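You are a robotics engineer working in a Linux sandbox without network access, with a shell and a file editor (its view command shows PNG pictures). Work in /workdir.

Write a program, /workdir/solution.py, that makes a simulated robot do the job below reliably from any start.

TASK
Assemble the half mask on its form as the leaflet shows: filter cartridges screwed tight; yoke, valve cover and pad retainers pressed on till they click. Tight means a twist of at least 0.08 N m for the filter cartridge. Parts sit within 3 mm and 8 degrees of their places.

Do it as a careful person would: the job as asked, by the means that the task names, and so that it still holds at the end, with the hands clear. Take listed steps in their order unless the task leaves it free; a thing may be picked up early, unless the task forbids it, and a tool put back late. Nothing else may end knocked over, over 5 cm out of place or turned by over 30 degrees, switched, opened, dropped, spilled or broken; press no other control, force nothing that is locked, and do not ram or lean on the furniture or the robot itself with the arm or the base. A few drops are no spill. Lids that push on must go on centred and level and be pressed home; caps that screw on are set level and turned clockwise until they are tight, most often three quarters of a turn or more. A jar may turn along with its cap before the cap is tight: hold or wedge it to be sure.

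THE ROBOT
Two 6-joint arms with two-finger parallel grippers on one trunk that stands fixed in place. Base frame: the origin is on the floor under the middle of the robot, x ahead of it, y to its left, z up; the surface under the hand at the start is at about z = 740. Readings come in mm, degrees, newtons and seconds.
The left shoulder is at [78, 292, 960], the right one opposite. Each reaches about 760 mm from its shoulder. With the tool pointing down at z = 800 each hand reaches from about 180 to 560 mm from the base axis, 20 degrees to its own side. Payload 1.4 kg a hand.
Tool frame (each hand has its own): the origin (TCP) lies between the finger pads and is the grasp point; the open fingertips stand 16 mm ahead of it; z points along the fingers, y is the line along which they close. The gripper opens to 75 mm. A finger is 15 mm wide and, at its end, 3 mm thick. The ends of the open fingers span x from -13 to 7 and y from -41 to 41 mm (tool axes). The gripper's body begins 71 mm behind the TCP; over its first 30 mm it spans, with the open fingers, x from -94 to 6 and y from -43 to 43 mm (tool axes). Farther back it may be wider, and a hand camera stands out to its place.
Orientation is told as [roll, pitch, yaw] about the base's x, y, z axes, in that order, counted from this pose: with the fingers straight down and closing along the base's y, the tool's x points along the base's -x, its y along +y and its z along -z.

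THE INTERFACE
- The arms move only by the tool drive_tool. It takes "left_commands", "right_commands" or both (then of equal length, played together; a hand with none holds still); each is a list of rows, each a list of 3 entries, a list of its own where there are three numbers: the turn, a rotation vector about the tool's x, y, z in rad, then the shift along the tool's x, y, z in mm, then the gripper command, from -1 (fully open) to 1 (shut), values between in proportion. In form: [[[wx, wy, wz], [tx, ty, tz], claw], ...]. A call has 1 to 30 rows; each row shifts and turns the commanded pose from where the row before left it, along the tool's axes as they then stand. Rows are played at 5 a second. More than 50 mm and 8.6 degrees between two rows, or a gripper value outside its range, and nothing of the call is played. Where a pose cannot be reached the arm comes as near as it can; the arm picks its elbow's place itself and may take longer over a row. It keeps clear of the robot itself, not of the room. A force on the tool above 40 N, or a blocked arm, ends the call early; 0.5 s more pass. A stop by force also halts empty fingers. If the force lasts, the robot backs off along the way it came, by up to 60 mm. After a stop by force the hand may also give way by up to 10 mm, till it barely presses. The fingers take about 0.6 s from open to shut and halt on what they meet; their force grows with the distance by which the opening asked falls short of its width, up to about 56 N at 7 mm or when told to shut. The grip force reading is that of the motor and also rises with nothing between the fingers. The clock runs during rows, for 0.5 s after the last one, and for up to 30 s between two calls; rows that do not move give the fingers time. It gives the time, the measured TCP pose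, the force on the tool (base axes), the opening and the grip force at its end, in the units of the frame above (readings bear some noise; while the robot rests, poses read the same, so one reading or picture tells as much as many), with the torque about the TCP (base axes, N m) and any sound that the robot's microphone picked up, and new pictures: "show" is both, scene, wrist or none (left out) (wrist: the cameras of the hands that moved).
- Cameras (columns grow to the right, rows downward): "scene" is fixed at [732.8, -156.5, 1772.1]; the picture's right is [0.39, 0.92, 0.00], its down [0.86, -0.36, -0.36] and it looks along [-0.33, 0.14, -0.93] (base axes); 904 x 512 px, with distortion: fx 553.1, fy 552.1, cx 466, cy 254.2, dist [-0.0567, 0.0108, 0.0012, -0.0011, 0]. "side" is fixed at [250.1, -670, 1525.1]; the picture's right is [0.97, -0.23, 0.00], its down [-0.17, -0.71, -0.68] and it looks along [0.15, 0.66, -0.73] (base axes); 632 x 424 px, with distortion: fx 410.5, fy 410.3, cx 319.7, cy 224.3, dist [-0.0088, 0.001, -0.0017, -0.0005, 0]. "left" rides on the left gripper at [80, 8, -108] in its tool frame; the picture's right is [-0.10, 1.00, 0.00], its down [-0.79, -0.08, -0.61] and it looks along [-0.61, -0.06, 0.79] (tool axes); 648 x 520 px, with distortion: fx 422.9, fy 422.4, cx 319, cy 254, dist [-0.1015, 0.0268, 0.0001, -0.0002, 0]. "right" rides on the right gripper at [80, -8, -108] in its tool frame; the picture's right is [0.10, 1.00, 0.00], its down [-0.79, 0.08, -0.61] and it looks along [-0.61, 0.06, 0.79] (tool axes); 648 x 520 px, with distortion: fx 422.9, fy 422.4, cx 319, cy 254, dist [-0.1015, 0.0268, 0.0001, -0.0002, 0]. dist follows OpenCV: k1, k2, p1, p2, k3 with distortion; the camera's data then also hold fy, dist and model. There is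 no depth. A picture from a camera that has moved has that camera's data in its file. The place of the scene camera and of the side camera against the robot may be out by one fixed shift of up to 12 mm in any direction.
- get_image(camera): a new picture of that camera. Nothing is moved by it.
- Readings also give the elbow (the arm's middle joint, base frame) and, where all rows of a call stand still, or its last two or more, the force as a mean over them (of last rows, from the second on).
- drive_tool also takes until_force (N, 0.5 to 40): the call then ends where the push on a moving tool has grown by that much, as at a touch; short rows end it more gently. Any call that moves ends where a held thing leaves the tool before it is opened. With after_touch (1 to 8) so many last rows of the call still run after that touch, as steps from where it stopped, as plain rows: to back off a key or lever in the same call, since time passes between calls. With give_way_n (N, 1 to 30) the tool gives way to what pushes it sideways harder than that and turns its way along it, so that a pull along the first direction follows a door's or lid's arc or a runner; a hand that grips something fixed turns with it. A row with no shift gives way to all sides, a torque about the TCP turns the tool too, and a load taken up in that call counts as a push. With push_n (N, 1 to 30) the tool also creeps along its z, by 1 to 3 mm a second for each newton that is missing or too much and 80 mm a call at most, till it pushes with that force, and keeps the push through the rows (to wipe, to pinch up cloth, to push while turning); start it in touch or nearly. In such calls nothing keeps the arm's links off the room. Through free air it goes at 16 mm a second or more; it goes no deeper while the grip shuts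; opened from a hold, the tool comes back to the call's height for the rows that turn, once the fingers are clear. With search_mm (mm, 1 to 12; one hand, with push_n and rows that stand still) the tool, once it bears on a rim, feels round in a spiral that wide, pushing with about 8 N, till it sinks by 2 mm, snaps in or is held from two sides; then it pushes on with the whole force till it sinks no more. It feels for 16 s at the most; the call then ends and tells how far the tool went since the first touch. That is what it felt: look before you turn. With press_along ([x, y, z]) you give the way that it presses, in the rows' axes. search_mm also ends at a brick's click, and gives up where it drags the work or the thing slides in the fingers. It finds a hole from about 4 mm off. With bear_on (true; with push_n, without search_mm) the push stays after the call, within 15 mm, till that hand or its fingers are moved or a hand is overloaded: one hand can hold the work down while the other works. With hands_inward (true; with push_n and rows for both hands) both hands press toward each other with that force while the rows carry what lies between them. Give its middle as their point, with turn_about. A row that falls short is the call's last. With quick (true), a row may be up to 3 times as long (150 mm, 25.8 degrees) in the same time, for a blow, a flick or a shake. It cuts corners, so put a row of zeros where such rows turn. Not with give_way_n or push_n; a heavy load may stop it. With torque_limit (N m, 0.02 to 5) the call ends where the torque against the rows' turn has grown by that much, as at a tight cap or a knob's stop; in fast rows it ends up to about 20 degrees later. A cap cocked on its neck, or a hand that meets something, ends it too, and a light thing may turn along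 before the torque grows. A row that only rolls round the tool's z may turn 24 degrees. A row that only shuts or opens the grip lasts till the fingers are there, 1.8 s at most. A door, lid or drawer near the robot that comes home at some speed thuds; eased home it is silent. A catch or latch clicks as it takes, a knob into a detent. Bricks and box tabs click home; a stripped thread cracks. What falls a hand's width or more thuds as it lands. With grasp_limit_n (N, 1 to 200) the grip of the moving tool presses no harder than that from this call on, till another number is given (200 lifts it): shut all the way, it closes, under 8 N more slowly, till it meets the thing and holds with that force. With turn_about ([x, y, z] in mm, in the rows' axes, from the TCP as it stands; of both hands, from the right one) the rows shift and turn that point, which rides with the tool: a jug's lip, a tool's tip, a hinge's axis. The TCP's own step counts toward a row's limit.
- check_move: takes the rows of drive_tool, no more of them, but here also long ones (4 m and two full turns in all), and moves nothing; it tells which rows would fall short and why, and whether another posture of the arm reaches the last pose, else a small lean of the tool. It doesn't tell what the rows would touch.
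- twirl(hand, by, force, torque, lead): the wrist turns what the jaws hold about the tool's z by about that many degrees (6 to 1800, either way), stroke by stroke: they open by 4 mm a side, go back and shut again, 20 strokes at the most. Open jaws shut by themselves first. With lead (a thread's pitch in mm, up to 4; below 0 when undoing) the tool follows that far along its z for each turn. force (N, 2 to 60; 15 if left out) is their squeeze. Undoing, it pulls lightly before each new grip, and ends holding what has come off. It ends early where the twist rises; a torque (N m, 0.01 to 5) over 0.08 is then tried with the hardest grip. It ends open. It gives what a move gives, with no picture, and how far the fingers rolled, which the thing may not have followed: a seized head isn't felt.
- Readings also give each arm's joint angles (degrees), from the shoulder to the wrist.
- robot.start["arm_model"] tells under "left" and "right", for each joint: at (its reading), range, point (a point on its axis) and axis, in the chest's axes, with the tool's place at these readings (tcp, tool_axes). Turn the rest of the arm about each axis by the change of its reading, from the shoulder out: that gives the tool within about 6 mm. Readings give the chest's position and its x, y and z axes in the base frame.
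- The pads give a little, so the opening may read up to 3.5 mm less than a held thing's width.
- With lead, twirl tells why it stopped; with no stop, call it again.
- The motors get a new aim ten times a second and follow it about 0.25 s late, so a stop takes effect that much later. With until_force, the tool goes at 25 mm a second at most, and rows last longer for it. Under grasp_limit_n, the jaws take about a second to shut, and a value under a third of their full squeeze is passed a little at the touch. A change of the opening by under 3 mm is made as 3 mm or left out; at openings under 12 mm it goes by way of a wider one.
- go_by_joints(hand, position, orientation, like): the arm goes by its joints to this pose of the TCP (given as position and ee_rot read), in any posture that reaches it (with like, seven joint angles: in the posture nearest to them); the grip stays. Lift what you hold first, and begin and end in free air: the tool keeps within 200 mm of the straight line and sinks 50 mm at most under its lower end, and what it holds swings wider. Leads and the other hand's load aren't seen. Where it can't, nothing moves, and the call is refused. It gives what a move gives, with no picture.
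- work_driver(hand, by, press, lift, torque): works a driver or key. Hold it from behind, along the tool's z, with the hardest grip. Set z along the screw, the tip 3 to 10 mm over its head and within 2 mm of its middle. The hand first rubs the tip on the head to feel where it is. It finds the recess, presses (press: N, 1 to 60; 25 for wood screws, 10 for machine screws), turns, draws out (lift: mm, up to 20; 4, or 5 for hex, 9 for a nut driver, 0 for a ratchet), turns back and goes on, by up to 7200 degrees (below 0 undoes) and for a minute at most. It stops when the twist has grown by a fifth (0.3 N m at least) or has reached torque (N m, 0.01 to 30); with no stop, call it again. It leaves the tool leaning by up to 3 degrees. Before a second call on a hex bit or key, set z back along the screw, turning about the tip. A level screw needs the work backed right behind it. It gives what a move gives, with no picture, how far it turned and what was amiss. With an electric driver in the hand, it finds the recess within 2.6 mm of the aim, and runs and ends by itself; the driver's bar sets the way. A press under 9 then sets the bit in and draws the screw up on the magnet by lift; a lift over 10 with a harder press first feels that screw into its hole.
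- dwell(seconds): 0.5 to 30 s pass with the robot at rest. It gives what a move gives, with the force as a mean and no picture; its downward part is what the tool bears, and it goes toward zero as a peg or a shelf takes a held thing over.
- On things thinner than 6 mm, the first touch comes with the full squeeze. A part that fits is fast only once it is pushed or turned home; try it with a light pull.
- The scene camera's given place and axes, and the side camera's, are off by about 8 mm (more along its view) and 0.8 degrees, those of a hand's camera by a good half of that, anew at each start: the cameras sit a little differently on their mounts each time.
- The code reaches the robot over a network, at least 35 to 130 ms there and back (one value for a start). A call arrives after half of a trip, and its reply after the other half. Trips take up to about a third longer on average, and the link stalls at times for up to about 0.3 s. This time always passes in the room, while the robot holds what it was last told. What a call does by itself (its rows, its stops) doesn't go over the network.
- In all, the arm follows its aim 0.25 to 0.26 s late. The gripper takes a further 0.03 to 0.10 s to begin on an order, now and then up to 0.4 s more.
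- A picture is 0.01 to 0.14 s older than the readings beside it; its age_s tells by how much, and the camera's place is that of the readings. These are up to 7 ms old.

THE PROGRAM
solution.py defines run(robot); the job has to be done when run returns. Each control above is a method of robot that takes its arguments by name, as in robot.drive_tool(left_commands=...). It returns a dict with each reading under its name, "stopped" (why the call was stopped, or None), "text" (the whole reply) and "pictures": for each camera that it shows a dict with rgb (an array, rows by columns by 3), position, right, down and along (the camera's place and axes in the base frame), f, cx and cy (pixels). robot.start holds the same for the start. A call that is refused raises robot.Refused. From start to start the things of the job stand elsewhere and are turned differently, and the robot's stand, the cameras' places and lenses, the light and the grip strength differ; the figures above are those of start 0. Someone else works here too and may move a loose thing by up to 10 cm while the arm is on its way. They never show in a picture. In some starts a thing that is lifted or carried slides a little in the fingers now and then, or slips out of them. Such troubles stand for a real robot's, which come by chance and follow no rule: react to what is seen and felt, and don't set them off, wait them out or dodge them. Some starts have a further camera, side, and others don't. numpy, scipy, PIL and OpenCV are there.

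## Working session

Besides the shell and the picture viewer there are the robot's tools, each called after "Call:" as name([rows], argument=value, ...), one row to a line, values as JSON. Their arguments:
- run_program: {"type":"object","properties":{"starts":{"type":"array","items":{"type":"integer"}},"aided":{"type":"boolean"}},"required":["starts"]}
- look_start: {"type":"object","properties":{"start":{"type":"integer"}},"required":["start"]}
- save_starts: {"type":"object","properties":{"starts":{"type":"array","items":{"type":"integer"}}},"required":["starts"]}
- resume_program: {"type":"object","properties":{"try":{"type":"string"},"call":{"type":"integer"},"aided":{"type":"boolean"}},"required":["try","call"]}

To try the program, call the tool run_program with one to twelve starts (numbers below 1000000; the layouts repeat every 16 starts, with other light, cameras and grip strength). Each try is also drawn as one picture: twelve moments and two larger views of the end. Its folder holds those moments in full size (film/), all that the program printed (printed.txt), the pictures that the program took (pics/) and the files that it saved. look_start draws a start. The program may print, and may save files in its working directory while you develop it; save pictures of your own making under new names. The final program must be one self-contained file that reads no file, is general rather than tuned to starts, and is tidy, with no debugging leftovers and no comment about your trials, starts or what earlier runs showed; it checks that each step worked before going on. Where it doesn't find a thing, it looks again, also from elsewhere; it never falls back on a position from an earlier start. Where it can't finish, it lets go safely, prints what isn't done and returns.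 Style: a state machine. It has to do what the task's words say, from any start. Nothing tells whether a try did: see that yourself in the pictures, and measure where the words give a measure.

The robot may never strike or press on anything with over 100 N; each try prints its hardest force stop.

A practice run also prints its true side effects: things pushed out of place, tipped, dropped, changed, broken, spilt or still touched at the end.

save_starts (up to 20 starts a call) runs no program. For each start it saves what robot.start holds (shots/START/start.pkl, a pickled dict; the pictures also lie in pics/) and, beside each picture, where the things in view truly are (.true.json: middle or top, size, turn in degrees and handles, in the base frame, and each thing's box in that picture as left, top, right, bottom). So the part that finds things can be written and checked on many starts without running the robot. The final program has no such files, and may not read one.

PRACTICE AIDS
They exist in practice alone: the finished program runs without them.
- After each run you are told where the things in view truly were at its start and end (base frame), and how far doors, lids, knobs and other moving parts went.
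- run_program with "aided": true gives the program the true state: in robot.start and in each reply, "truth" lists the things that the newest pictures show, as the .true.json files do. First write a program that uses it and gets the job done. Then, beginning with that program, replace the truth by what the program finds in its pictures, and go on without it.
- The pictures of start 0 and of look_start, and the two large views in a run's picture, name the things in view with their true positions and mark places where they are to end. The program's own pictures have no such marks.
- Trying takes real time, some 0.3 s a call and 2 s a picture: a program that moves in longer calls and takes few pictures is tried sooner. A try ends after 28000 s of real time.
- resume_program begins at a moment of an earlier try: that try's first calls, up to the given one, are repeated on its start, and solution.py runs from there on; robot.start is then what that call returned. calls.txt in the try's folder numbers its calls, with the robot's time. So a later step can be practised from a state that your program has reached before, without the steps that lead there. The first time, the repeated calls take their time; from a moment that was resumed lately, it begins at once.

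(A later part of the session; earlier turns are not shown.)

```bash
cd /workdir/dev; cat src/s55_things.py src/s65_search.py
```

```text
# ---------------------------------------------------------------- things, grips and obstacles

def raised(T, height):
    return moved(T, Z * height)


def leaning(azimuth, tilt):
    """Tool axes that point `tilt` degrees off the vertical toward `azimuth` and close level."""
    return rot(Z * azimuth * DEG) @ rot(-Y * tilt * DEG) @ DOWN


class Kind:
    """A sort of part. `holds` are (x, y, width, azimuths, cost); the fingertips go `level` mm over its foot."""

    TILTS = np.r_[np.arange(-25, 45, 3.0), np.arange(46.5, 52, 1.5), np.arange(52, 61.0)]
    AROUND = np.arange(-180, 180, 5.0)

    def __init__(self, name, shape, radius, height, width=0.0, level=0.0, ledge=0.0, squeeze=20.0, period=0.0,
                 softness=0.0, weight=0.0, holds=None, lumps=None):
        self.name, self.shape, self.radius, self.height, self.ledge = name, shape, radius, height, ledge
        self.level, self.squeeze, self.period, self.softness, self.weight = level, squeeze, period, softness, weight
        self.lumps, self.middle = np.array(lumps or [(0, 0, 0, 0, radius, height)], float), Z * height / 2
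        self.grips, self.tilts, self.widths, self.costs = map(np.array, zip(*[
            (self.grip(x, y, azimuth, tilt, span), tilt, span, cost(azimuth, tilt) + 0.4 * max(tilt - 45, 0))
            for x, y, span, azimuths, cost in holds or [(0, 0, width, self.AROUND, lambda *_: 0)]
            for azimuth in azimuths for tilt in self.TILTS]))

    def grip(self, x, y, azimuth, tilt, width=0.0):
        """The tool's pose in the part's frame, with the fingers' lowest corner just short of (x, y).
        The flattest grips, which serve to reach far, take the part higher up and nearer to the robot."""
        R, stretch = leaning(azimuth, tilt), np.clip((tilt - 45) / 8, 0, 1)
        corner = TIP if tilt >= 0 else TIP - 13.4 * X
        short = np.clip((45 - tilt) / 10, 0, 5) + 0.06 * width * stretch if tilt >= 0 else -4.0
        level = self.level + stretch * max(0.72 * self.height - 2.5 - self.level, 0)
        return pose((x, y, level) - R @ corner - short * rot(Z * azimuth * DEG)[:, 0], R)

    def tumbles(self, middle):
        """Poses in which this part may have come to lie about a point. Only the round ones are thought to overturn."""
        for lean in (0, 20) if self.period else np.linspace(0, 180, 9):
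            for azimuth in np.linspace(0, 2 * np.pi, max(1, round(14 * np.sin(lean * DEG))), endpoint=False):
                for yaw in np.arange(0, max(self.period, 1), 20):
                    R = rot(rot(Z * azimuth)[:, 0] * lean * DEG) @ rot(Z * yaw * DEG)
                    yield pose(middle - R @ self.middle, R)

    def lumps_at(self, T):
        """Rounded boxes that stand for this part at a pose: x, y, yaw, half length, half width, radius, top."""
        middles = apply(T, np.c_[self.lumps[:, :2], self.lumps[:, 5]])
        return np.c_[middles[:, :2], np.full(len(middles), yaw_of(T)), self.lumps[:, 2:5], middles[:, 2]]


def port_hold(x, y):
    """Fingers on a port bear the facepiece best where they close along the line to its middle."""
    return x, y, 30.7, Kind.AROUND, lambda azimuth, _: 10 * abs(np.cos(np.arctan2(y, x) - azimuth * DEG)) ** 2


def rim_holds():
    """Fingers astride the rim of the overturned facepiece. The flatter they come, the farther they can turn it."""
    rim = egg(64.2, 54.2)[::2]
    return [(*at, 6, (bearing_of(way), bearing_of(-way)), lambda _, tilt: 0.9 * (60 - tilt))
            for at, way in zip(rim, np.roll(rim, -1, 0) - np.roll(rim, 1, 0))]


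FORM = Kind("form", form_shape(), 128, 46, period=360,
            lumps=[(0, 0, *PLATE[:2], 0, 10), (-8, 0, 0, 0, 54, 46), (20, 0, 0, 0, 42, 46)])
LEAFLET = Kind("leaflet", leaflet_shape(), 220, 260, period=360,
               lumps=[(12 * k + 80, 0, 80, 212, 0, 21.7 * (k + 1)) for k in range(12)])
FACEPIECE = Kind("facepiece", facepiece_shape(), 67, 67, level=63, ledge=7, squeeze=45, period=360, weight=0.7,
                 holds=[port_hold(*at) for at in PORTS.values()],
                 lumps=[(-8, 0, 0, 0, 60, 42), (20, 0, 0, 0, 47, 42), (-8, 0, 0, 0, 50, 56), (18, 0, 0, 0, 40, 56)]
                 + [(*LUG, 3.3, 7.7, 0, 62)]
                 + [(*at, 0, 0, radius, top) for at in PORTS.values() for radius, top in ((19, 58.6), (15.4, 67))])
BOWL = Kind("facepiece", bowl_shape(), 67, 66.4, level=52, squeeze=45, period=360, weight=0.7, holds=rim_holds(),
            lumps=[(-8, 0, 0, 0, 60, 66.4), (20, 0, 0, 0, 47, 66.4)])
YOKE = Kind("yoke", yoke_shape(), 47, 12, level=3.5, squeeze=35, period=180, lumps=[(0, 0, 46, 10, 0, 12)],
            holds=[(x * end, 0, width, (90 + 90 * end,), lambda *_, cost=cost: cost)
                   for end in (-1, 1) for x, width, cost in ((0, 14.7, 0), (24, 11.5, 4), (41, 19.8, 9))])
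OUTLET = Kind("outlet valve", valve_shape("orange"), 10.5, 16, width=9, level=8, squeeze=20, softness=0.25)
INLET = Kind("inlet valve", valve_shape("yellow"), 10.5, 16, width=9, level=8, squeeze=20, softness=0.25)
COVER = Kind("valve cover", can_shape(18.9, 24.85, 0.1, "dark", (15.34,)), 19, 25, width=38, level=11, squeeze=25)
CARTRIDGE = Kind("cartridge", cartridge_shape(), 29, 36, width=57.5, level=20, squeeze=25, weight=0.5)
PAD = Kind("dust pad", can_shape(22, 9.8, 0.4, "any"), 22, 10, width=44, level=6.3, squeeze=8, softness=0.35)
RETAINER = Kind("retainer", can_shape(29.5, 13.4, 0.2, "blue", (26.25, 13.7, 12.0)), 29.5, 13.5,
                width=59, level=4, squeeze=20)


class Thing:
    """One part: where it stands, and whether it is missing, loose, held, fixed, or stray (lying anyhow)."""

    def __init__(self, kind, room):
        self.kind, self.room, self.slot, self.state, self.lean = kind, room, room.add(), "missing", np.eye(4)
        self.bad_grips = []

    def stands(self, T, doubt, lift=0.3, state="loose"):
        keyed = bool(self.kind.period)
        self.room.put(self.slot, T if keyed else pose(T[:3, 3]), (doubt, doubt, lift, 0.8 * doubt * keyed))
        self.state, self.lean = state, inv(self.room.place(self.slot)) @ T if state == "stray" else np.eye(4)

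    def loosen(self, doubt, lift=0.0):
        self.room.loosen(self.slot, (doubt, doubt, lift, 0.8 * doubt * bool(self.kind.period)))

    @property
    def place(self):
        return self.room.place(self.slot) @ self.lean

    @property
    def standing(self):
        return self.state in ("loose", "fixed")


def hand_points(hand, width):
    """Spheres (x, y, z, radius) on the hand's outside, in the tool frame."""
    points = []
    for side in (-1, 1):
        c = finger_corners(width, side)
        for a, b, n in ((4, 8, 10), (3, 2, 4), (2, 1, 4), (4, 5, 3), (5, 6, 8)):
            points += [(*p, 0) for p in np.linspace(c[a], c[b], n)]
        points += [(x, side * y, z, 3) for x in (4, -44, -91) for y, z in ((max(width / 2 + 22, 40), -65), (45, -98))]
    points += [(x, y, -68, 3) for x in (4, -91) for y in (-20, 0, 20)]
    points += [(-44, 0, z, radius) for z, radius in ((-125, 38), (-166, 38), (-225, 55))]
    points += [(x, 8 * SIDE[hand], -110, radius) for x, radius in ((20, 8), (40, 8), (60, 8), (82, 12))]
    return np.array(points, float)


def arm_balls(hand, q, width):
    """Spheres that cover a whole arm, in the base frame."""
    T, axes, joints = chain(hand, q)
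    links = [(*p, 62) for a, b in zip(joints[1:4], joints[2:5]) for p in np.linspace(a, b, 8)]
    motors = [(*joints[2], 100), (*joints[4], 90), (*joints[4] + 60 * SIDE[hand] * axes[4], 80)]
    return np.vstack([links, motors, carried(T, hand_points(hand, width)) + (0, 0, 0, 30)])


def clearances(points, lumps):
    """Distance from spheres (any leading shape, by 4) to the nearest of the lumps."""
    x, y, yaw, length, breadth, radius, top = lumps.T.astype(np.float32)
    points = points.astype(np.float32)
    dx, dy, cos, sin = points[..., :1] - x, points[..., 1:2] - y, np.cos(yaw * DEG), np.sin(yaw * DEG)
    along, across = np.abs(dx * cos + dy * sin) - length, np.abs(dy * cos - dx * sin) - breadth
    aside = np.hypot(np.maximum(along, 0), np.maximum(across, 0)) - radius
    above = points[..., 2:3] - top
    distance = np.where((aside > 0) & (above > 0), np.hypot(aside, above), np.maximum(aside, above))
    return distance.min(-1) - points[..., 3]


def level_gaps(places, lumps, radius=0.0):
    """Distance, seen from above, from circles round the places to the nearest of the lumps."""
    flat = np.asarray(places, float)[..., :2]
    return clearances(np.concatenate([flat, np.broadcast_to((-1e3, radius), flat.shape)], -1), lumps)


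def carried(poses, points):
    """Spheres given in the tool frame, at each of the tool's poses."""
    centres = points[:, :3] @ np.swapaxes(poses[..., :3, :3], -1, -2) + poses[..., None, :3, 3]
    return np.concatenate([centres, np.broadcast_to(points[:, 3:], centres.shape[:-1] + (1,))], -1)


# ---------------------------------------------------------------- finding things by their colours

# Lack of green, warmth and brightness (logarithms, against the table beside it): means, then spreads.
PAINTS = {
    "table": ((0, 0, -0.1), (0.04, 0.12, 0.45)),
    "white": ((0.095, 0.025, 0.38), (0.045, 0.07, 0.2)),
    "paper": ((0.095, 0.02, 0.15), (0.045, 0.08, 0.45)),
    "pale": ((0.085, 0.035, 0.13), (0.045, 0.07, 0.25)),
    "grey": ((0.115, -0.015, -0.08), (0.045, 0.06, 0.25)),
    "slate": ((0.11, -0.01, -0.55), (0.05, 0.07, 0.28)),
    "black": ((0.1, 0, -0.93), (0.06, 0.08, 0.52)),
    "yellow": ((-0.35, 0.6, -0.27), (0.17, 0.24, 0.4)),
    "orange": ((0.04, 0.62, -0.4), (0.13, 0.24, 0.4)),
    "blue": ((0.11, -0.27, -0.52), (0.07, 0.16, 0.35)),
    "teal": ((-0.01, -0.27, -0.55), (0.06, 0.12, 0.4)),
    "magenta": ((0.75, 0.18, -0.65), (0.18, 0.08, 0.45)),
    "wood": ((0.04, 0.36, -0.05), (0.08, 0.13, 0.35)),
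}


def likeness(tones, usual, spreads):
    return np.exp(-0.5 * (((tones - usual) / spreads) ** 2).sum(-1))


def frame(length, width, z):
    corners = np.array([(length, width, z), (-length, width, z), (-length, -width, z), (length, -width, z)], float)
    return np.vstack([np.linspace(a, b, 7, endpoint=False) for a, b in zip(corners, np.roll(corners, -1, 0))])


def strips(rises, offsets):
    return np.array([UPSLOPE * max(s, 0) + X * min(s, 0) + Y * y for s in rises for y in offsets])


# For each kind: patches of points with their paint. The first marks its middle, the last lies round it.
PATCHES = {
    FORM: [("wood", np.vstack([circle(20, 40), oval(52, 42, 20)])),
           ("slate", np.vstack([frame(88, 78, 10), oval(78, 68, 10)])),
           ("table", frame(104, 94, 0))],
    LEAFLET: [("paper", strips((8, 30, 60, 90), np.linspace(-200, 200, 9))),
              ("table", np.vstack([strips((-8, -20, -32), np.linspace(-200, 200, 7)),
                                   strips((0, 12), (-245, -222, 222, 245))]))],
    FACEPIECE: [("grey", np.vstack([circle(8, 55), oval(30, 24, 54), oval(52, 44, 47)])),
                ("slate", np.vstack([circle(5.5, 63, 8, at) for at in PORTS.values()])), ("table", oval(76, 66, 0))],
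    BOWL: [("grey", np.vstack([circle(8, 45, 8), circle(22, 45)])), ("teal", oval(63, 53, 60)),
           ("table", oval(80, 70, 0))],
    YOKE: [("black", np.linspace((-44, 0, 9), (44, 0, 9), 16)), ("table", frame(54, 16, 3))],
    OUTLET: [("orange", np.vstack([circle(2, 6, 4), circle(6, 2, 8)])), ("table", circle(17, 0))],
    INLET: [("yellow", np.vstack([circle(2, 6, 4), circle(6, 2, 8)])), ("table", circle(17, 0))],
    COVER: [("black", np.vstack([circle(6, 24, 6), circle(15, 22)])), ("table", circle(26, 0))],
    CARTRIDGE: [("slate", np.vstack([circle(6, 32, 6), circle(15, 32)])), ("pale", circle(25.5, 33)),
                ("table", circle(36, 12))],
    PAD: [("white", np.vstack([circle(7, 10, 6), circle(18, 10)])), ("table", circle(29, 0))],
    RETAINER: [("blue", np.vstack([circle(8, 13, 8), circle(25, 12)])), ("table", circle(37, 0))],
}


class Survey:
    """A picture of the table, with its colours told against the table's own."""

    STEP = 3.0
    GRID = np.stack(np.meshgrid(np.arange(180, 880, STEP), np.arange(-760, 660, STEP), indexing="ij"), -1)

    def __init__(self, picture, table):
        self.picture, self.table, self.back = picture, table, inv(picture.pose)
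        red, green, blue = np.moveaxis(np.log(picture.rgb + 4), -1, 0)
        tone = np.dstack([(red + blue) / 2 - green, (red - blue) / 2, (red + green + blue) / 3])
        samples, shown = self.level(tone, 0)
        samples = samples[shown]
        usual = np.percentile(samples, (30, 50, 50), 0).diagonal() if len(samples) else np.zeros(3)
        for width in (0.05, 0.03, 0.02):
            weights = likeness(samples, usual, (width, 2 * width, 20 * width))
            usual = (weights @ samples + usual) / (weights.sum() + 1)
        size, local = int(55 * picture.focal[0] / (picture.pose[2, 3] - table)), usual
        for width in (0.035, 0.025):
            bare = likeness(tone, local, (width, 2 * width, 16 * width)) * (picture.blocked == 0)
            sums = cv2.blur(cv2.blur(np.dstack([bare[..., None] * tone, bare]), (2 * size + 1,) * 2), (size + 1,) * 2)
            local = (sums[..., :3] + 0.02 * usual) / (sums[..., 3:] + 0.02)
        self.paints = {name: likeness(tone - local, *paint).astype(np.float32) for name, paint in PAINTS.items()}
        self.paints["other"] = np.exp(-8 * self.paints["table"])

    def level(self, image, height):
        """An image laid on the grid at a height over the table, and which of its cells show."""
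        seen = apply(self.back, np.dstack([self.GRID, np.full(self.GRID.shape[:2], self.table + height)]))
        return self.picture.sample(self.picture.project(seen), image), self.picture.shows(seen)

    def seeds(self, kind, paint=None, count=10):
        """Places where there is a patch of a paint (else of a kind's main one), of about the kind's size."""
        main, points = PATCHES[kind][0]
        image, shown = self.level(self.paints[paint or main], points[:, 2].mean())
        size = np.sqrt(points[:, :2].var(0).prod() ** 0.5 + 30) / self.STEP
        inner, outer = (cv2.GaussianBlur(image * shown, (0, 0), k * size) for k in (1, 2.2))
        response = inner - outer
        peaks = (response == ndimage.maximum_filter(response, 7)) & (response > 0.04)
        strongest = np.argsort(-response[peaks])[:count]
        return [np.r_[at, self.table + points[:, 2].mean()] for at in self.GRID[peaks][strongest]]

    def scores(self, kind, places, yaw):
        """How well a kind, turned by a yaw, matches at each of the places: from 0 to 1."""
        R, patches, score = rot(Z * yaw * DEG), PATCHES[kind], 1.0
        for paint, points in patches:
            if paint == "table":
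                eye = (self.picture.pose[:3, 3] - places.mean(0)) @ R
                points = points[~kind.shape.hides(points + (0, 0, 0.5), eye)]
            seen = apply(self.back, places[:, None] + points @ R.T)
            shown, pixels = self.picture.shows(seen), self.picture.project(seen)
            shares = shown / np.maximum(shown.sum(1, keepdims=True), 0.85 * len(points))
            score = score * (self.picture.sample(pixels, self.paints[paint]) * shares).sum(1)
        spill = (self.picture.sample(pixels, self.paints[patches[0][0]]) * shares).sum(1)
        return score ** (2 / len(patches)) * (1 - spill) ** 3

    def match(self, kind, at):
        """The best score of a kind near a place, and its pose. The leaflet faces the robot."""
        grid = np.stack(np.meshgrid(*[np.linspace(-1, 1, 9)] * 2), -1).reshape(-1, 2)
        reach = {LEAFLET: 170, YOKE: 30}.get(kind, 0.25 * kind.radius + 3)
        yaws = np.arange(-24, 25, 12) if kind is LEAFLET else np.arange(0, max(kind.period, 1), 12)
        for narrowing in (1, 3, 9):
            places = np.c_[at + grid * reach / narrowing, np.full(len(grid), self.table)]
            scores = np.array([self.scores(kind, places, yaw) for yaw in yaws])
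            turn, place = np.unravel_index(scores.argmax(), scores.shape)
            at, yaw = places[place, :2], yaws[turn]
            yaws = yaw + np.unique(np.arange(-2, 3) * 4 / narrowing * bool(kind.period))
            if scores.max() < 0.05:
                break
        return scores.max(), upright((*at, self.table), yaw)

    def find(self, kinds):
        matches = [Sighting(*self.match(kind, at[:2]), kind, self.picture) for kind in kinds for at in self.seeds(kind)]
        return [sighting for sighting in matches if sighting.score > 0.2]

    def extent(self):
        """How far the bare table is seen to go to each side."""
        bare, shown = self.level(self.paints["table"], 0)
        y = self.GRID[0, ndimage.binary_opening((bare > 0.8) & shown, np.ones((20, 4))).any(0), 1]
        return {hand: (side * y).max(initial=0) for hand, side in SIDE.items()}

    def openness(self):
        """How far (mm) the table is seen to be bare round each cell of the grid."""
        bare, shown = self.level(self.paints["table"], 0)
        return (ndimage.distance_transform_edt((cv2.blur(bare, (3, 3)) > 0.15) & shown) * self.STEP).astype(np.float32)

    def clutter(self, things):
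        """Lumps for whatever else lies on the table near these things."""
        bare, shown = self.level(self.paints["table"], 0)
        taken = cv2.blur(((bare < 0.05) & shown).astype(np.float32), (5, 5))[::5, ::5] > 0.6
        cells = self.GRID[::5, ::5][taken]
        gaps = [(level_gaps(cells, t.kind.lumps_at(t.place)), 15 + 0.7 * t.kind.height) for t in things]
        keep = np.all([gap > own for gap, own in gaps], 0) & np.any([gap < 170 for gap, _ in gaps], 0)
        return [(x, y, 0, 0, 0, 12, self.table + 28) for x, y in cells[keep]]


Sighting = collections.namedtuple("Sighting", "score place kind picture")


def covers(kind, T, point):
    """Whether a point lies within the footprint of a thing at T, or right beside that of a small one."""
    return level_gaps(point, kind.lumps_at(T)) < max(10 - 0.1 * kind.radius, 1)


def credible(picture, kind, fit):
    """Whether a fit in any pose may be believed. A pad's outline has no colour, so all of it must stand out bright."""
    if kind is not PAD or fit.count <= 30:
        return fit.count > 30
    outline, inside = Outline(picture, kind.shape, fit.T), apply(fit.T, np.vstack([circle(7, 5, 6), circle(15, 5)]))
    inner, outer = (picture.sample(pixels[None]).mean(-1) + 4
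                    for pixels in (picture.project(inside), outline.pixels + 4 * outline.across))
    return np.percentile(inner, 10) > 1.12 * np.median(outer)


def distinct(sightings):
    """The sightings that no surer one contradicts, the surest first."""
    kept = []
    for new in sorted(sightings, key=lambda sighting: -sighting.score):
        if not any(covers(a.kind, a.place, b.place[:3, 3]) for old in kept for a, b in ((old, new), (new, old))):
            kept.append(new)
    return kept
```

```bash
cd /workdir/dev; cat lg.sh; cat dbg.py; cat cfg6.py; cat drop2.py; cat build.sh; cat st.py
```

```text
#!/bin/bash
# lg.sh RUN 'from-regex' nlines [grep -v regex]
f=/workdir/runs/$1/log.txt
n=$(grep -n -m1 -E "$2" $f | cut -d: -f1)
tail -n +$n $f | grep -v -E "${4:-zzzz}" | head -n ${3:-40} | sed -E 's/ wall [0-9]+ cpu [0-9]+//; s/lea:[^ ]*//; s/(outval|stryok|valcov):[^ ]*\/[0-3] //g' | cut -c1-${W:-190}


# ---- debugging hooks (development only)
import pickle, time, io, traceback, os
np.set_printoptions(suppress=True, precision=2, linewidth=220)
DBG = dict(n=0, view=None, im=None, log=open('log.txt', 'w'), t0=time.time(), calls=0, t=0, truth=None, raw=None, step=0)
RESUME, STOP_AFTER = None, None
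def log(*a):
    print(*a, file=DBG['log']); DBG['log'].flush()
def _flush():
    if DBG['im'] is not None: cv2.imwrite('v%03d.jpg' % (DBG['n'] - 1), DBG['im'][::-1, ::-1, ::-1], [1, 80])
    DBG['im'] = None
_view = Arm.view
def view_(self):
    _flush(); v = _view(self); raw = DBG['raw']
    v.n = DBG['n']; DBG['n'] += 1; DBG['view'] = v
    DBG['im'] = cv2.resize((255 * (v.rgb / 255).clip(0, 1) ** .7).astype(np.uint8), None, fx=2, fy=2, interpolation=cv2.INTER_CUBIC)
    data = dict(raw['pictures'][self.hand]); rgb = data.pop('rgb')
    pickle.dump(dict(data=data, call=DBG['calls'], eye=self.eye, mount=self.mount, width=self.width, hand=self.hand, truth=raw.get('truth'), in_hand=self.in_hand, load=self.load and self.load.kind.name, tool=self.seen_tool(), gripped=self.gripped, room=(self.room.state.copy(), self.room.cover.astype(np.float32)),
                     things=[(t.kind.name, t.state) for t in DBG['job'].bench.things]), open('v%03d.pkl' % v.n, 'wb'))
    return v
Arm.view = view_
_fit = Fit.__init__
def fit_(self, picture, shape, *a, **k):
    _fit(self, picture, shape, *a, **k); DBG['fit'] = self
Fit.__init__ = fit_
def draw(f):
    if hasattr(f, 'hits') and DBG['im'] is not None:
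        for q, h in zip(f.outline.pixels, f.hits):
            cv2.circle(DBG['im'], tuple(np.rint((q * 2 + .5) * 4).astype(int)), 4, (0, 255, 0) if h > .5 else (255, 0, 0), -1, cv2.LINE_AA, 2)
def fs(r=None): f = r or DBG['fit']; draw(f); return 's %.2f n %d sur %.1f' % (f.score, f.count, getattr(f, 'surprise', 0))
_see = Bench.see
def see_(self, arm, view, thing, *a, **k):
    r = _see(self, arm, view, thing, *a, **k)
    log('    v%03d see' % view.n, thing.kind.name, 'OK' if r else 'FAIL', fs(), 'at', thing.place[:3, 3].round(1), '%.1f' % yaw_of(thing.place), 'drift', (arm.seen_tool()[:3, 3] - arm.tool[:3, 3]).round(1)); return r
Bench.see = see_
_sl = Bench.see_load
def sl_(self, arm, view, *a, **k):
    old = arm.in_hand.copy(); r = _sl(self, arm, view, *a, **k)
    log('    v%03d load' % view.n, arm.load.kind.name, 'OK' if r else 'FAIL', fs(r), 'moved', (arm.in_hand[:3, 3] - old[:3, 3]).round(1), (rotvec(arm.in_hand @ inv(old)) / DEG).round(1), 'w %.1f' % arm.width); return r
Bench.see_load = sl_
_jump = Arm.jump
def jump_(self, T):
    try: _jump(self, T)
    finally:
        d = (self.seen_tool() - T)[:3, 3]; DBG.setdefault('jumps', open('jumps.txt', 'w') if 'jumps' not in DBG else None)
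        print(DBG['calls'], self.hand, self.settled, *T[:3, 3].round(1), *d.round(2), *self.bias[3:].round(2), *self.q.round(2), self.load.kind.weight if self.load else -1, file=DBG['jumps'], flush=True)
        if np.abs(d).max() > 6: log('      jump miss', d.round(1), 'F', self.reading('force'))
Arm.jump = jump_
_settle = Arm.settle
def settle_(self, T, point=TIP, *a, **k):
    n = self.settled; r = _settle(self, T, point, *a, **k); log('      settle', self.settled - n, (apply(self.seen_tool(), point) - apply(T, point)).round(1)); return r
Arm.settle = settle_
def _moved(name):
    f = getattr(Arm, name)
    def g(self, *a, **k):
        T = self.read; r = f(self, *a, **k); d = (self.read - T)[:3, 3]
        if np.abs(d).max() > .7: log('      ' + name, np.round(a, 1), 'moved', d.round(1))
        return r
    setattr(Arm, name, g)
_moved('grip'); _moved('relax')
_work = Arm.work
def work_(self, steps, *a, **k):
    r = _work(self, steps, *a, **k); log('      work', len(steps), np.round(steps[-1][1], 1), 'F', self.reading('force'), 'T', self.reading('wrist_torque'), 'az %.0f' % yaw_of(self.tool @ pose(turn=DOWN)), r); return r
Arm.work = work_
_sight = Job.sight
def sight_(self, **k):
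    E = _sight(self, **k); log('   sight', E[:3, 3], (rotvec(E) / DEG).round(1)); return E
Job.sight = sight_
_measure = Job.measure
def measure_(self, seat, *a):
    E = _measure(self, seat, *a); log('   measure', seat.kind.name, None if E is None else E[:3, 3]); return E
Job.measure = measure_
_fa = Bench.fit_anyhow
def fa_(self, arm, view, thing, middle):
    r = _fa(self, arm, view, thing, middle); log('    v%03d anyhow' % view.n, middle.round(), '-> %.2f' % r[0], apply(r[1], thing.kind.middle).round(), 'lean %.0f' % lean_of(r[1]), '|', short(DBG['truth'])); return r
Bench.fit_anyhow = fa_
def short(T=None, near=None):
    T = T or DBG['truth'] or []
    return ' '.join('%s:%d,%d,%d/%d/%d' % (''.join(w[:3] for w in t['name'].split()), *t['centre'], t['yaw'], t['tilt']) for t in T if t['centre'][2] > 768 or t['tilt'] > 3)
class Counting:
    def __init__(self, robot): self.r = robot; self.start = robot.start; self.Refused = robot.Refused
    def __getattr__(self, name):
        f = getattr(self.r, name)
        def g(**k):
            try: r = f(**k)
            except self.Refused as e: log('  REFUSED', name, e); raise
            DBG['calls'] += 1; DBG['raw'] = r; DBG['t'] = r.get('t', DBG['t'])
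            if r.get('pictures'): DBG['truth'] = r.get('truth')
            if r.get('stopped'): log('  t=%.0f c%d STOPPED' % (DBG['t'], DBG['calls']), r['stopped'])
            extra = {k: v for k, v in r.items() if k not in ('pictures', 'text', 'truth', 't', 'stopped', 'stops so far', 'taken') and not k.startswith(('left_', 'right_', 'chest', 'left joints', 'right joints'))}
            if extra and (r.get('stopped') or list(extra) != DBG.get('extra') or 'heard' in extra): log('  t=%.0f c%d reply' % (DBG['t'], DBG['calls']), extra)
            DBG['extra'] = list(extra)
            return r
        return g
def _ids(robot):
    ids = {'robot': robot}
    for n, v in globals().items():
        if isinstance(v, Kind) or isinstance(v, type) and n in ('Job', 'Bench', 'Arm', 'Map', 'Thing', 'Seat', 'Carry', 'State'): ids[n] = v
    ids.update({'State.' + s.name: s for s in State}); return ids
def save(job):
    names = {id(v): n for n, v in _ids(job.robot).items()}
    class P(pickle.Pickler):
        def persistent_id(self, o): return 'none' if isinstance(o, Shape) else names.get(id(o))
    job.bench.arms['left'].readings.pop('pictures', None); job.bench.arms['left'].readings.pop('truth', None)
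    mishaps = vars(job).pop('mishaps')
    try: P(open('state_%d.pkl' % DBG['calls'], 'wb')).dump((job, DBG['calls'], DBG['t']))
    finally: job.mishaps = mishaps
def restore(robot, path):
    ids = dict(_ids(robot), none=None)
    class U(pickle.Unpickler):
        def persistent_load(self, n): return ids[n]
    job, DBG['calls'], DBG['t'] = U(open(path, 'rb')).load()
    robot.start = dict(pickle.load(open('/workdir/shots/0/start.pkl', 'rb'))); fresh = Job(robot)
    for o, f in [(job, fresh), (job.bench, fresh.bench), *zip(job.seats, fresh.seats), *zip(job.bench.arms.values(), fresh.bench.arms.values()), *zip(job.bench.things, fresh.bench.things)]:
        for k, v in vars(f).items():
            if k not in vars(o) or isinstance(o, Seat) and k in ('local', 'mouth', 'rest', 'within', 'span', 'leans'): setattr(o, k, v)
    if not job.bench.all(BOWL): job.bench.things.append(Thing(BOWL, job.bench.room))
    for a in job.bench.arms.values():
        if a.load: a.shapes = [a.load.kind.shape.squashed(a.in_hand[1, :3], share) for share in np.arange(1, 0.999 - a.load.kind.softness, -0.025)]
    return job
_print = print
def run(robot):
    global print
    def print(*a, **k):
        _print(*a, **k)
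        if not k: log('!!', *a)
    robot = Counting(robot)
    job = DBG['job'] = restore(robot, RESUME) if RESUME else Job(robot)
    if RESUME and job.state is State.FETCH: job.state = State.CHOOSE
    while job.state is not State.END:
        save(job); seat = job.seat
        log('== c%d t%.0f wall %.0f cpu %.0f' % (DBG['calls'], DBG['t'], time.time() - DBG['t0'], time.process_time()), job.state.name, seat and seat.kind.name, job.arm and job.arm.hand, '|', short())
        state = job.state
        try: job.step()
        except Exception: log(traceback.format_exc()); _flush(); raise
        _flush()
        if state is State.CHOOSE and job.state is State.FETCH:
            c, k = job.carry, job.thing.kind; log('  plan', k.name, job.thing.place[:2, 3], '%.1f' % c.score, c.arm.hand, 'tilt %.0f' % (np.arctan2(-c.grip[2, 0], -c.grip[2, 2]) / DEG), 'w', c.width, job.thing.state, '%.0f' % lean_of(job.thing.place), 'spot', None if c.spot is None else c.spot[:2, 3])
        if state is State.SURVEY: log('  things', ' | '.join('%s %s %d,%d' % (t.kind.name[:6], t.state[:3], *t.place[:2, 3]) for t in job.bench.things), 'clutter', len(job.bench.clutter or []))
        if state is State.CALIBRATE: log('  offsets', job.bench.room.state[:19], [a.eye[:3, 3] for a in job.bench.arms.values()])
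        if STOP_AFTER and STOP_AFTER(job): break
    log('== end c%d t%.0f wall %.0f' % (DBG['calls'], DBG['t'], time.time() - DBG['t0']), 'done', sum(s.done for s in job.seats), 'troubles', [s.troubles for s in job.seats])
RESUME='/workdir/runs/070_start231/state_628.pkl'
STOP_AFTER = lambda job: job.seat and (job.seats[9].done or job.seat.troubles > 6)
_offer = Job.offer
RND = {}
def offer_(self):
    bench, arm, seat = self.bench, self.arm, self.seat
    if not RND:
        RND['r'] = r = np.random.default_rng(int(abs(sum(self.robot.start['left_position'])) * 1000)); RND['todo'] = set(r.choice([0, 0, 6, 6, 7, 7, 8, 9], 4, replace=False).tolist()); log('drops', RND['todo'])
    k = self.seats.index(seat)
    if k not in RND['todo']: return _offer(self)
    RND['todo'].discard(k); kind = arm.load.kind
    stance = plan_stance(bench, arm, seat.place, [seat.base.part], seat.leans)
    way = None if stance is None else bench.way(arm, raised(seat.place @ stance @ inv(arm.in_hand), seat.mouth + 20))
    if way is None: return _offer(self)
    n = int(np.clip(RND['r'].uniform(.1, .95) * len(way), 1, len(way) - 1))
    arm.go(way[:n]); at = arm.tool @ arm.in_hand
    thing, arm.load = arm.load, None; arm.claw = -1.0; arm.go(way[n:])
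    log('DROPPED', kind.name, at[:3, 3].round())
    thing.stands(arm.tool @ arm.in_hand, 50, state='missing'); raise Trouble('dropped')
Job.offer = offer_
STOP_AFTER = lambda job: job.seat and job.seat.troubles > 9
#!/bin/bash
# usage: build.sh extra.py ...   (concatenates src + extras)
cd /workdir/dev; cat src/s*.py "$@" > ../solution.py; python -c "import ast;ast.parse(open('/workdir/solution.py').read())"
# offline state loader: from st import *; job = load('043_start7', 74)
import glob,pickle,os,sys
os.makedirs('/tmp/st',exist_ok=True); _cwd=os.getcwd(); os.chdir('/tmp/st')
exec(''.join(open(f).read() for f in sorted(glob.glob(os.environ.get('SRC','/workdir/dev/src')+'/s*.py'))+['/workdir/dev/dbg.py']))
os.chdir(_cwd)
class R:
    start=None; Refused=RuntimeError
def load(run,n):
    r=R(); job=DBG['job']=restore(r,'/workdir/runs/%s/state_%d.pkl'%(run,n)); return job
```

```bash
cd /workdir/runs/074_start247; ls | head -50; ls | wc -l; cat printed.txt | head -60; grep -n "" log.txt | sed -n 1,10p | cut -c1-200
```

```text
calls.txt
film
film.png
jumps.txt
log.txt
pics
printed.txt
solution.py
state_0.pkl
state_135.pkl
state_138.pkl
state_139.pkl
state_144.pkl
state_185.pkl
state_188.pkl
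state_189.pkl
state_194.pkl
state_235.pkl
state_238.pkl
state_239.pkl
state_244.pkl
state_26.pkl
state_285.pkl
state_31.pkl
state_32.pkl
state_48.pkl
state_56.pkl
state_6.pkl
state_74.pkl
state_76.pkl
state_78.pkl
state_83.pkl
state_84.pkl
state_87.pkl
state_89.pkl
state_94.pkl
v000.jpg
v000.pkl
v001.jpg
v001.pkl
v002.jpg
v002.pkl
v003.jpg
v003.pkl
v004.jpg
v004.pkl
v005.jpg
v005.pkl
v006.jpg
v006.pkl
158
OFFER: dropped
FETCH: the facepiece is not where it was
FETCH: the facepiece is not where it was
FETCH: the facepiece is not where it was
FETCH: the facepiece is not where it was
1:== c0 t0 wall 1 cpu 3 SURVEY facepiece None | 
2:  things form fix 588,-185 | leafle fix 759,-128 | facepi loo 648,1 | yoke loo 748,198 | outlet loo 494,102 | inlet  loo 438,-178 | inlet  loo 487,47 | valve  loo 420,63 | cartri loo 420,-283 | dust
3:== c6 t17 wall 16 cpu 7 CALIBRATE facepiece None | masfac:614,17,773/180/0
4:    v000 see facepiece OK s 0.85 n 655 sur 1.0 at [618.9  16.8 740.1] -90.8 drift [-0.2 -0.2 -0.2]
5:    v000 see cartridge OK s 0.95 n 361 sur 0.9 at [ 392.8 -263.3  740.1] 0.0 drift [ 0.1 -0.1 -0.2]
6:    v000 see inlet valve OK s 0.96 n 66 sur 0.3 at [ 410.4 -160.4  740. ] 0.0 drift [ 0.2  0.2 -0. ]
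7:    v001 see cartridge OK s 0.94 n 370 sur 0.2 at [ 392.7 -262.7  740.1] 0.0 drift [ 0.2  0.2 -0. ]
8:    v001 see inlet valve OK s 0.97 n 69 sur 0.4 at [ 410.1 -160.4  740.1] 0.0 drift [0.4 0.3 0.2]
9:    v002 see facepiece OK s 0.83 n 509 sur 0.6 at [618.6  18.9 740. ] -90.1 drift [-0.   0.5 -0.9]
10:    v002 see cartridge OK s 0.93 n 344 sur 0.7 at [ 393.  -263.9  740. ] 0.0 drift [ 0.1  0.5 -0.8]
```

```bash
cd /workdir/dev; W=210 ./lg.sh 074_start247 'DROPPED' 70 'settle|jump'
```

```text
DROPPED facepiece [404. -98. 840.]
!! OFFER: dropped
== c76 t164 RECOVER facepiece right | masfac:303,-91,798/-90/0
== c78 t169 SURVEY facepiece right | masfac:303,-91,798/-90/0
  things form fix 552,-177 | leafle fix 720,-120 | facepi loo 411,-83 | yoke loo 710,204 | outlet loo 459,111 | inlet  loo 402,-169 | inlet  loo 452,56 | valve  loo 386,72 | cartri loo 384,-270 | dust p loo 373
== c83 t182 CHOOSE facepiece right | masfac:412,-81,780/-85/6
== c83 t182 CHOOSE facepiece right | masfac:412,-81,780/-85/6
  plan facepiece [411.03 -83.94] 26.3 right tilt 23 w 30.7 loose 0 spot None
== c84 t189 FETCH facepiece right | masfac:412,-81,780/-85/6
    v016 see facepiece FAIL s 0.51 n 621 sur 6.2 at [411.  -83.9 740.4] 4.0 drift [0. 0. 0.]
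!! FETCH: the facepiece is not where it was
== c87 t194 RECOVER facepiece right | masfac:412,-81,780/-85/6 
== c89 t216 SURVEY facepiece right | masfac:412,-81,780/-85/6 
  things form fix 552,-177 | leafle fix 720,-120 | facepi mis 411,-83 | yoke loo 710,204 | outlet loo 459,111 | inlet  loo 402,-169 | inlet  loo 452,56 | valve  loo 386,72 | cartri loo 384,-270 | dust p loo 373
== c94 t229 CHOOSE facepiece right | masfac:412,-81,780/-85/6
== c94 t229 HUNT facepiece right | masfac:412,-81,780/-85/6
    v017 see facepiece FAIL s 0.43 n 289 sur 2.2 at [393.7 -95.4 740.4] -10.3 drift [0. 0. 0.]
    v021 see facepiece FAIL s 0.39 n 276 sur 1.4 at [ 380.7 -105.1  740.4] 141.0 drift [0. 0. 0.]
    v025 anyhow [ 387. -108.  770.] -> 0.54 [410. -87. 779.] lean 6 | masfac:412,-81,780/-85/6 
    v025 anyhow [678.  26. 770.] -> 0.70 [679.  21. 758.] lean 27 | masfac:412,-81,780/-85/6 
    v025 anyhow [ 614. -166.  816.] -> 0.69 [ 602. -184.  786.] lean 23 | masfac:412,-81,780/-85/6 
    v026 see facepiece OK s 0.57 n 304 sur 3.0 at [ 598.  -183.2  764.8] 39.8 drift [-0.  0.  0.]
== c135 t368 CHOOSE facepiece right | masfac:412,-81,780/-85/6 
  plan facepiece [ 598.03 -183.22] -10.1 right tilt 60 w 30.7 stray 34 spot None
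== c135 t368 FETCH facepiece right | masfac:412,-81,780/-85/6 
      grip [53.7] moved [0.9 0.1 3.9]
    v027 see facepiece FAIL s 0.51 n 190 sur 1.8 at [ 598.  -183.2  764.8] -170.2 drift [0. 0. 0.]
!! FETCH: the facepiece is not where it was
== c138 t394 RECOVER facepiece right | masfac:412,-81,780/-85/6 
      grip [64.8] moved [-0.5  0.1  1.8]
== c139 t419 SURVEY facepiece right | masfac:412,-81,780/-85/6 
  things form fix 552,-177 | leafle fix 720,-120 | facepi mis 598,-183 | yoke loo 710,204 | outlet loo 459,111 | inlet  loo 402,-169 | inlet  loo 452,56 | valve  loo 386,72 | cartri loo 384,-270 | dust p loo 37
== c144 t434 CHOOSE facepiece right | masfac:412,-81,780/-85/6
== c144 t434 HUNT facepiece right | masfac:412,-81,780/-85/6
    v028 see facepiece FAIL s 0.44 n 284 sur 1.7 at [398.8 -87.6 740.4] -1.7 drift [0. 0. 0.]
    v032 see facepiece FAIL s 0.37 n 288 sur 2.0 at [388.9 -96.3 740.4] -21.7 drift [0. 0. 0.]
    v036 anyhow [ 384. -108.  770.] -> 0.39 [401. -88. 783.] lean 7 | masfac:412,-81,780/-85/6 
    v036 anyhow [679.  26. 770.] -> 0.68 [679.  20. 759.] lean 26 | masfac:412,-81,780/-85/6 
    v036 anyhow [ 614. -164.  816.] -> 0.67 [ 606. -181.  782.] lean 25 | masfac:412,-81,780/-85/6 
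    v037 see facepiece OK s 0.60 n 219 sur 1.5 at [ 596.3 -179.5  751.5] -45.6 drift [0. 0. 0.]
== c185 t589 CHOOSE facepiece right | masfac:412,-81,780/-85/6 
  plan facepiece [ 596.28 -179.51] -5.3 right tilt 60 w 30.7 stray 32 spot None
== c185 t589 FETCH facepiece right | masfac:412,-81,780/-85/6 
      grip [53.7] moved [ 1.  -0.9  2.6]
    v038 see facepiece FAIL s 0.51 n 131 sur 3.2 at [ 596.3 -179.5  751.5] 74.4 drift [0. 0. 0.]
!! FETCH: the facepiece is not where it was
== c188 t614 RECOVER facepiece right | masfac:412,-81,780/-85/6 
== c189 t639 SURVEY facepiece right | masfac:412,-81,780/-85/6 
  things form fix 552,-177 | leafle fix 720,-120 | facepi mis 596,-179 | yoke loo 710,204 | outlet loo 459,111 | inlet  loo 402,-169 | inlet  loo 452,56 | valve  loo 386,72 | cartri loo 384,-270 | dust p loo 37
== c194 t653 CHOOSE facepiece right | masfac:412,-81,780/-85/6
== c194 t653 HUNT facepiece right | masfac:412,-81,780/-85/6
      grip [75] moved [-1.   0.4 -0.4]
    v039 see facepiece FAIL s 0.44 n 289 sur 2.1 at [394.2 -95.4 740.4] -133.0 drift [0. 0. 0.]
    v043 see facepiece FAIL s 0.43 n 300 sur 2.1 at [388.4 -98.  740.4] 5.7 drift [0. 0. 0.]
    v047 anyhow [ 384. -108.  770.] -> 0.39 [ 382. -129.  772.] lean 14 | masfac:412,-81,780/-85/6 
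    v047 anyhow [679.  26. 770.] -> 0.70 [678.  23. 756.] lean 28 | masfac:412,-81,780/-85/6 
    v047 anyhow [ 614. -167.  816.] -> 0.67 [ 607. -188.  783.] lean 23 | masfac:412,-81,780/-85/6 
    v048 see facepiece OK s 0.58 n 300 sur 1.5 at [ 593.6 -183.6  756.1] 159.0 drift [0. 0. 0.]
== c235 t810 CHOOSE facepiece right | masfac:412,-81,780/-85/6 
  plan facepiece [ 593.59 -183.58] -1.1 right tilt 54 w 30.7 stray 29 spot None
== c235 t810 FETCH facepiece right | masfac:412,-81,780/-85/6 
    v049 see facepiece FAIL s 0.51 n 326 sur 2.5 at [ 593.6 -183.6  756.1] -156.0 drift [0. 0. 0.]
!! FETCH: the facepiece is not where it was
== c238 t832 RECOVER facepiece right | masfac:412,-81,780/-85/6 
== c239 t857 SURVEY facepiece right | masfac:412,-81,780/-85/6 
  things form fix 552,-177 | leafle fix 720,-120 | facepi mis 593,-183 | yoke loo 710,204 | outlet loo 459,111 | inlet  loo 402,-169 | inlet  loo 452,56 | valve  loo 386,72 | cartri loo 384,-270 | dust p loo 37
== c244 t872 CHOOSE facepiece right | masfac:412,-81,780/-85/6
== c244 t872 HUNT facepiece right | masfac:412,-81,780/-85/6
    v050 see facepiece FAIL s 0.41 n 276 sur 1.3 at [397.2 -85.4 740.4] -17.0 drift [0. 0. 0.]
    v054 see facepiece FAIL s 0.40 n 290 sur 2.5 at [388.4 -98.  740.4] -34.0 drift [0. 0. 0.]
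```

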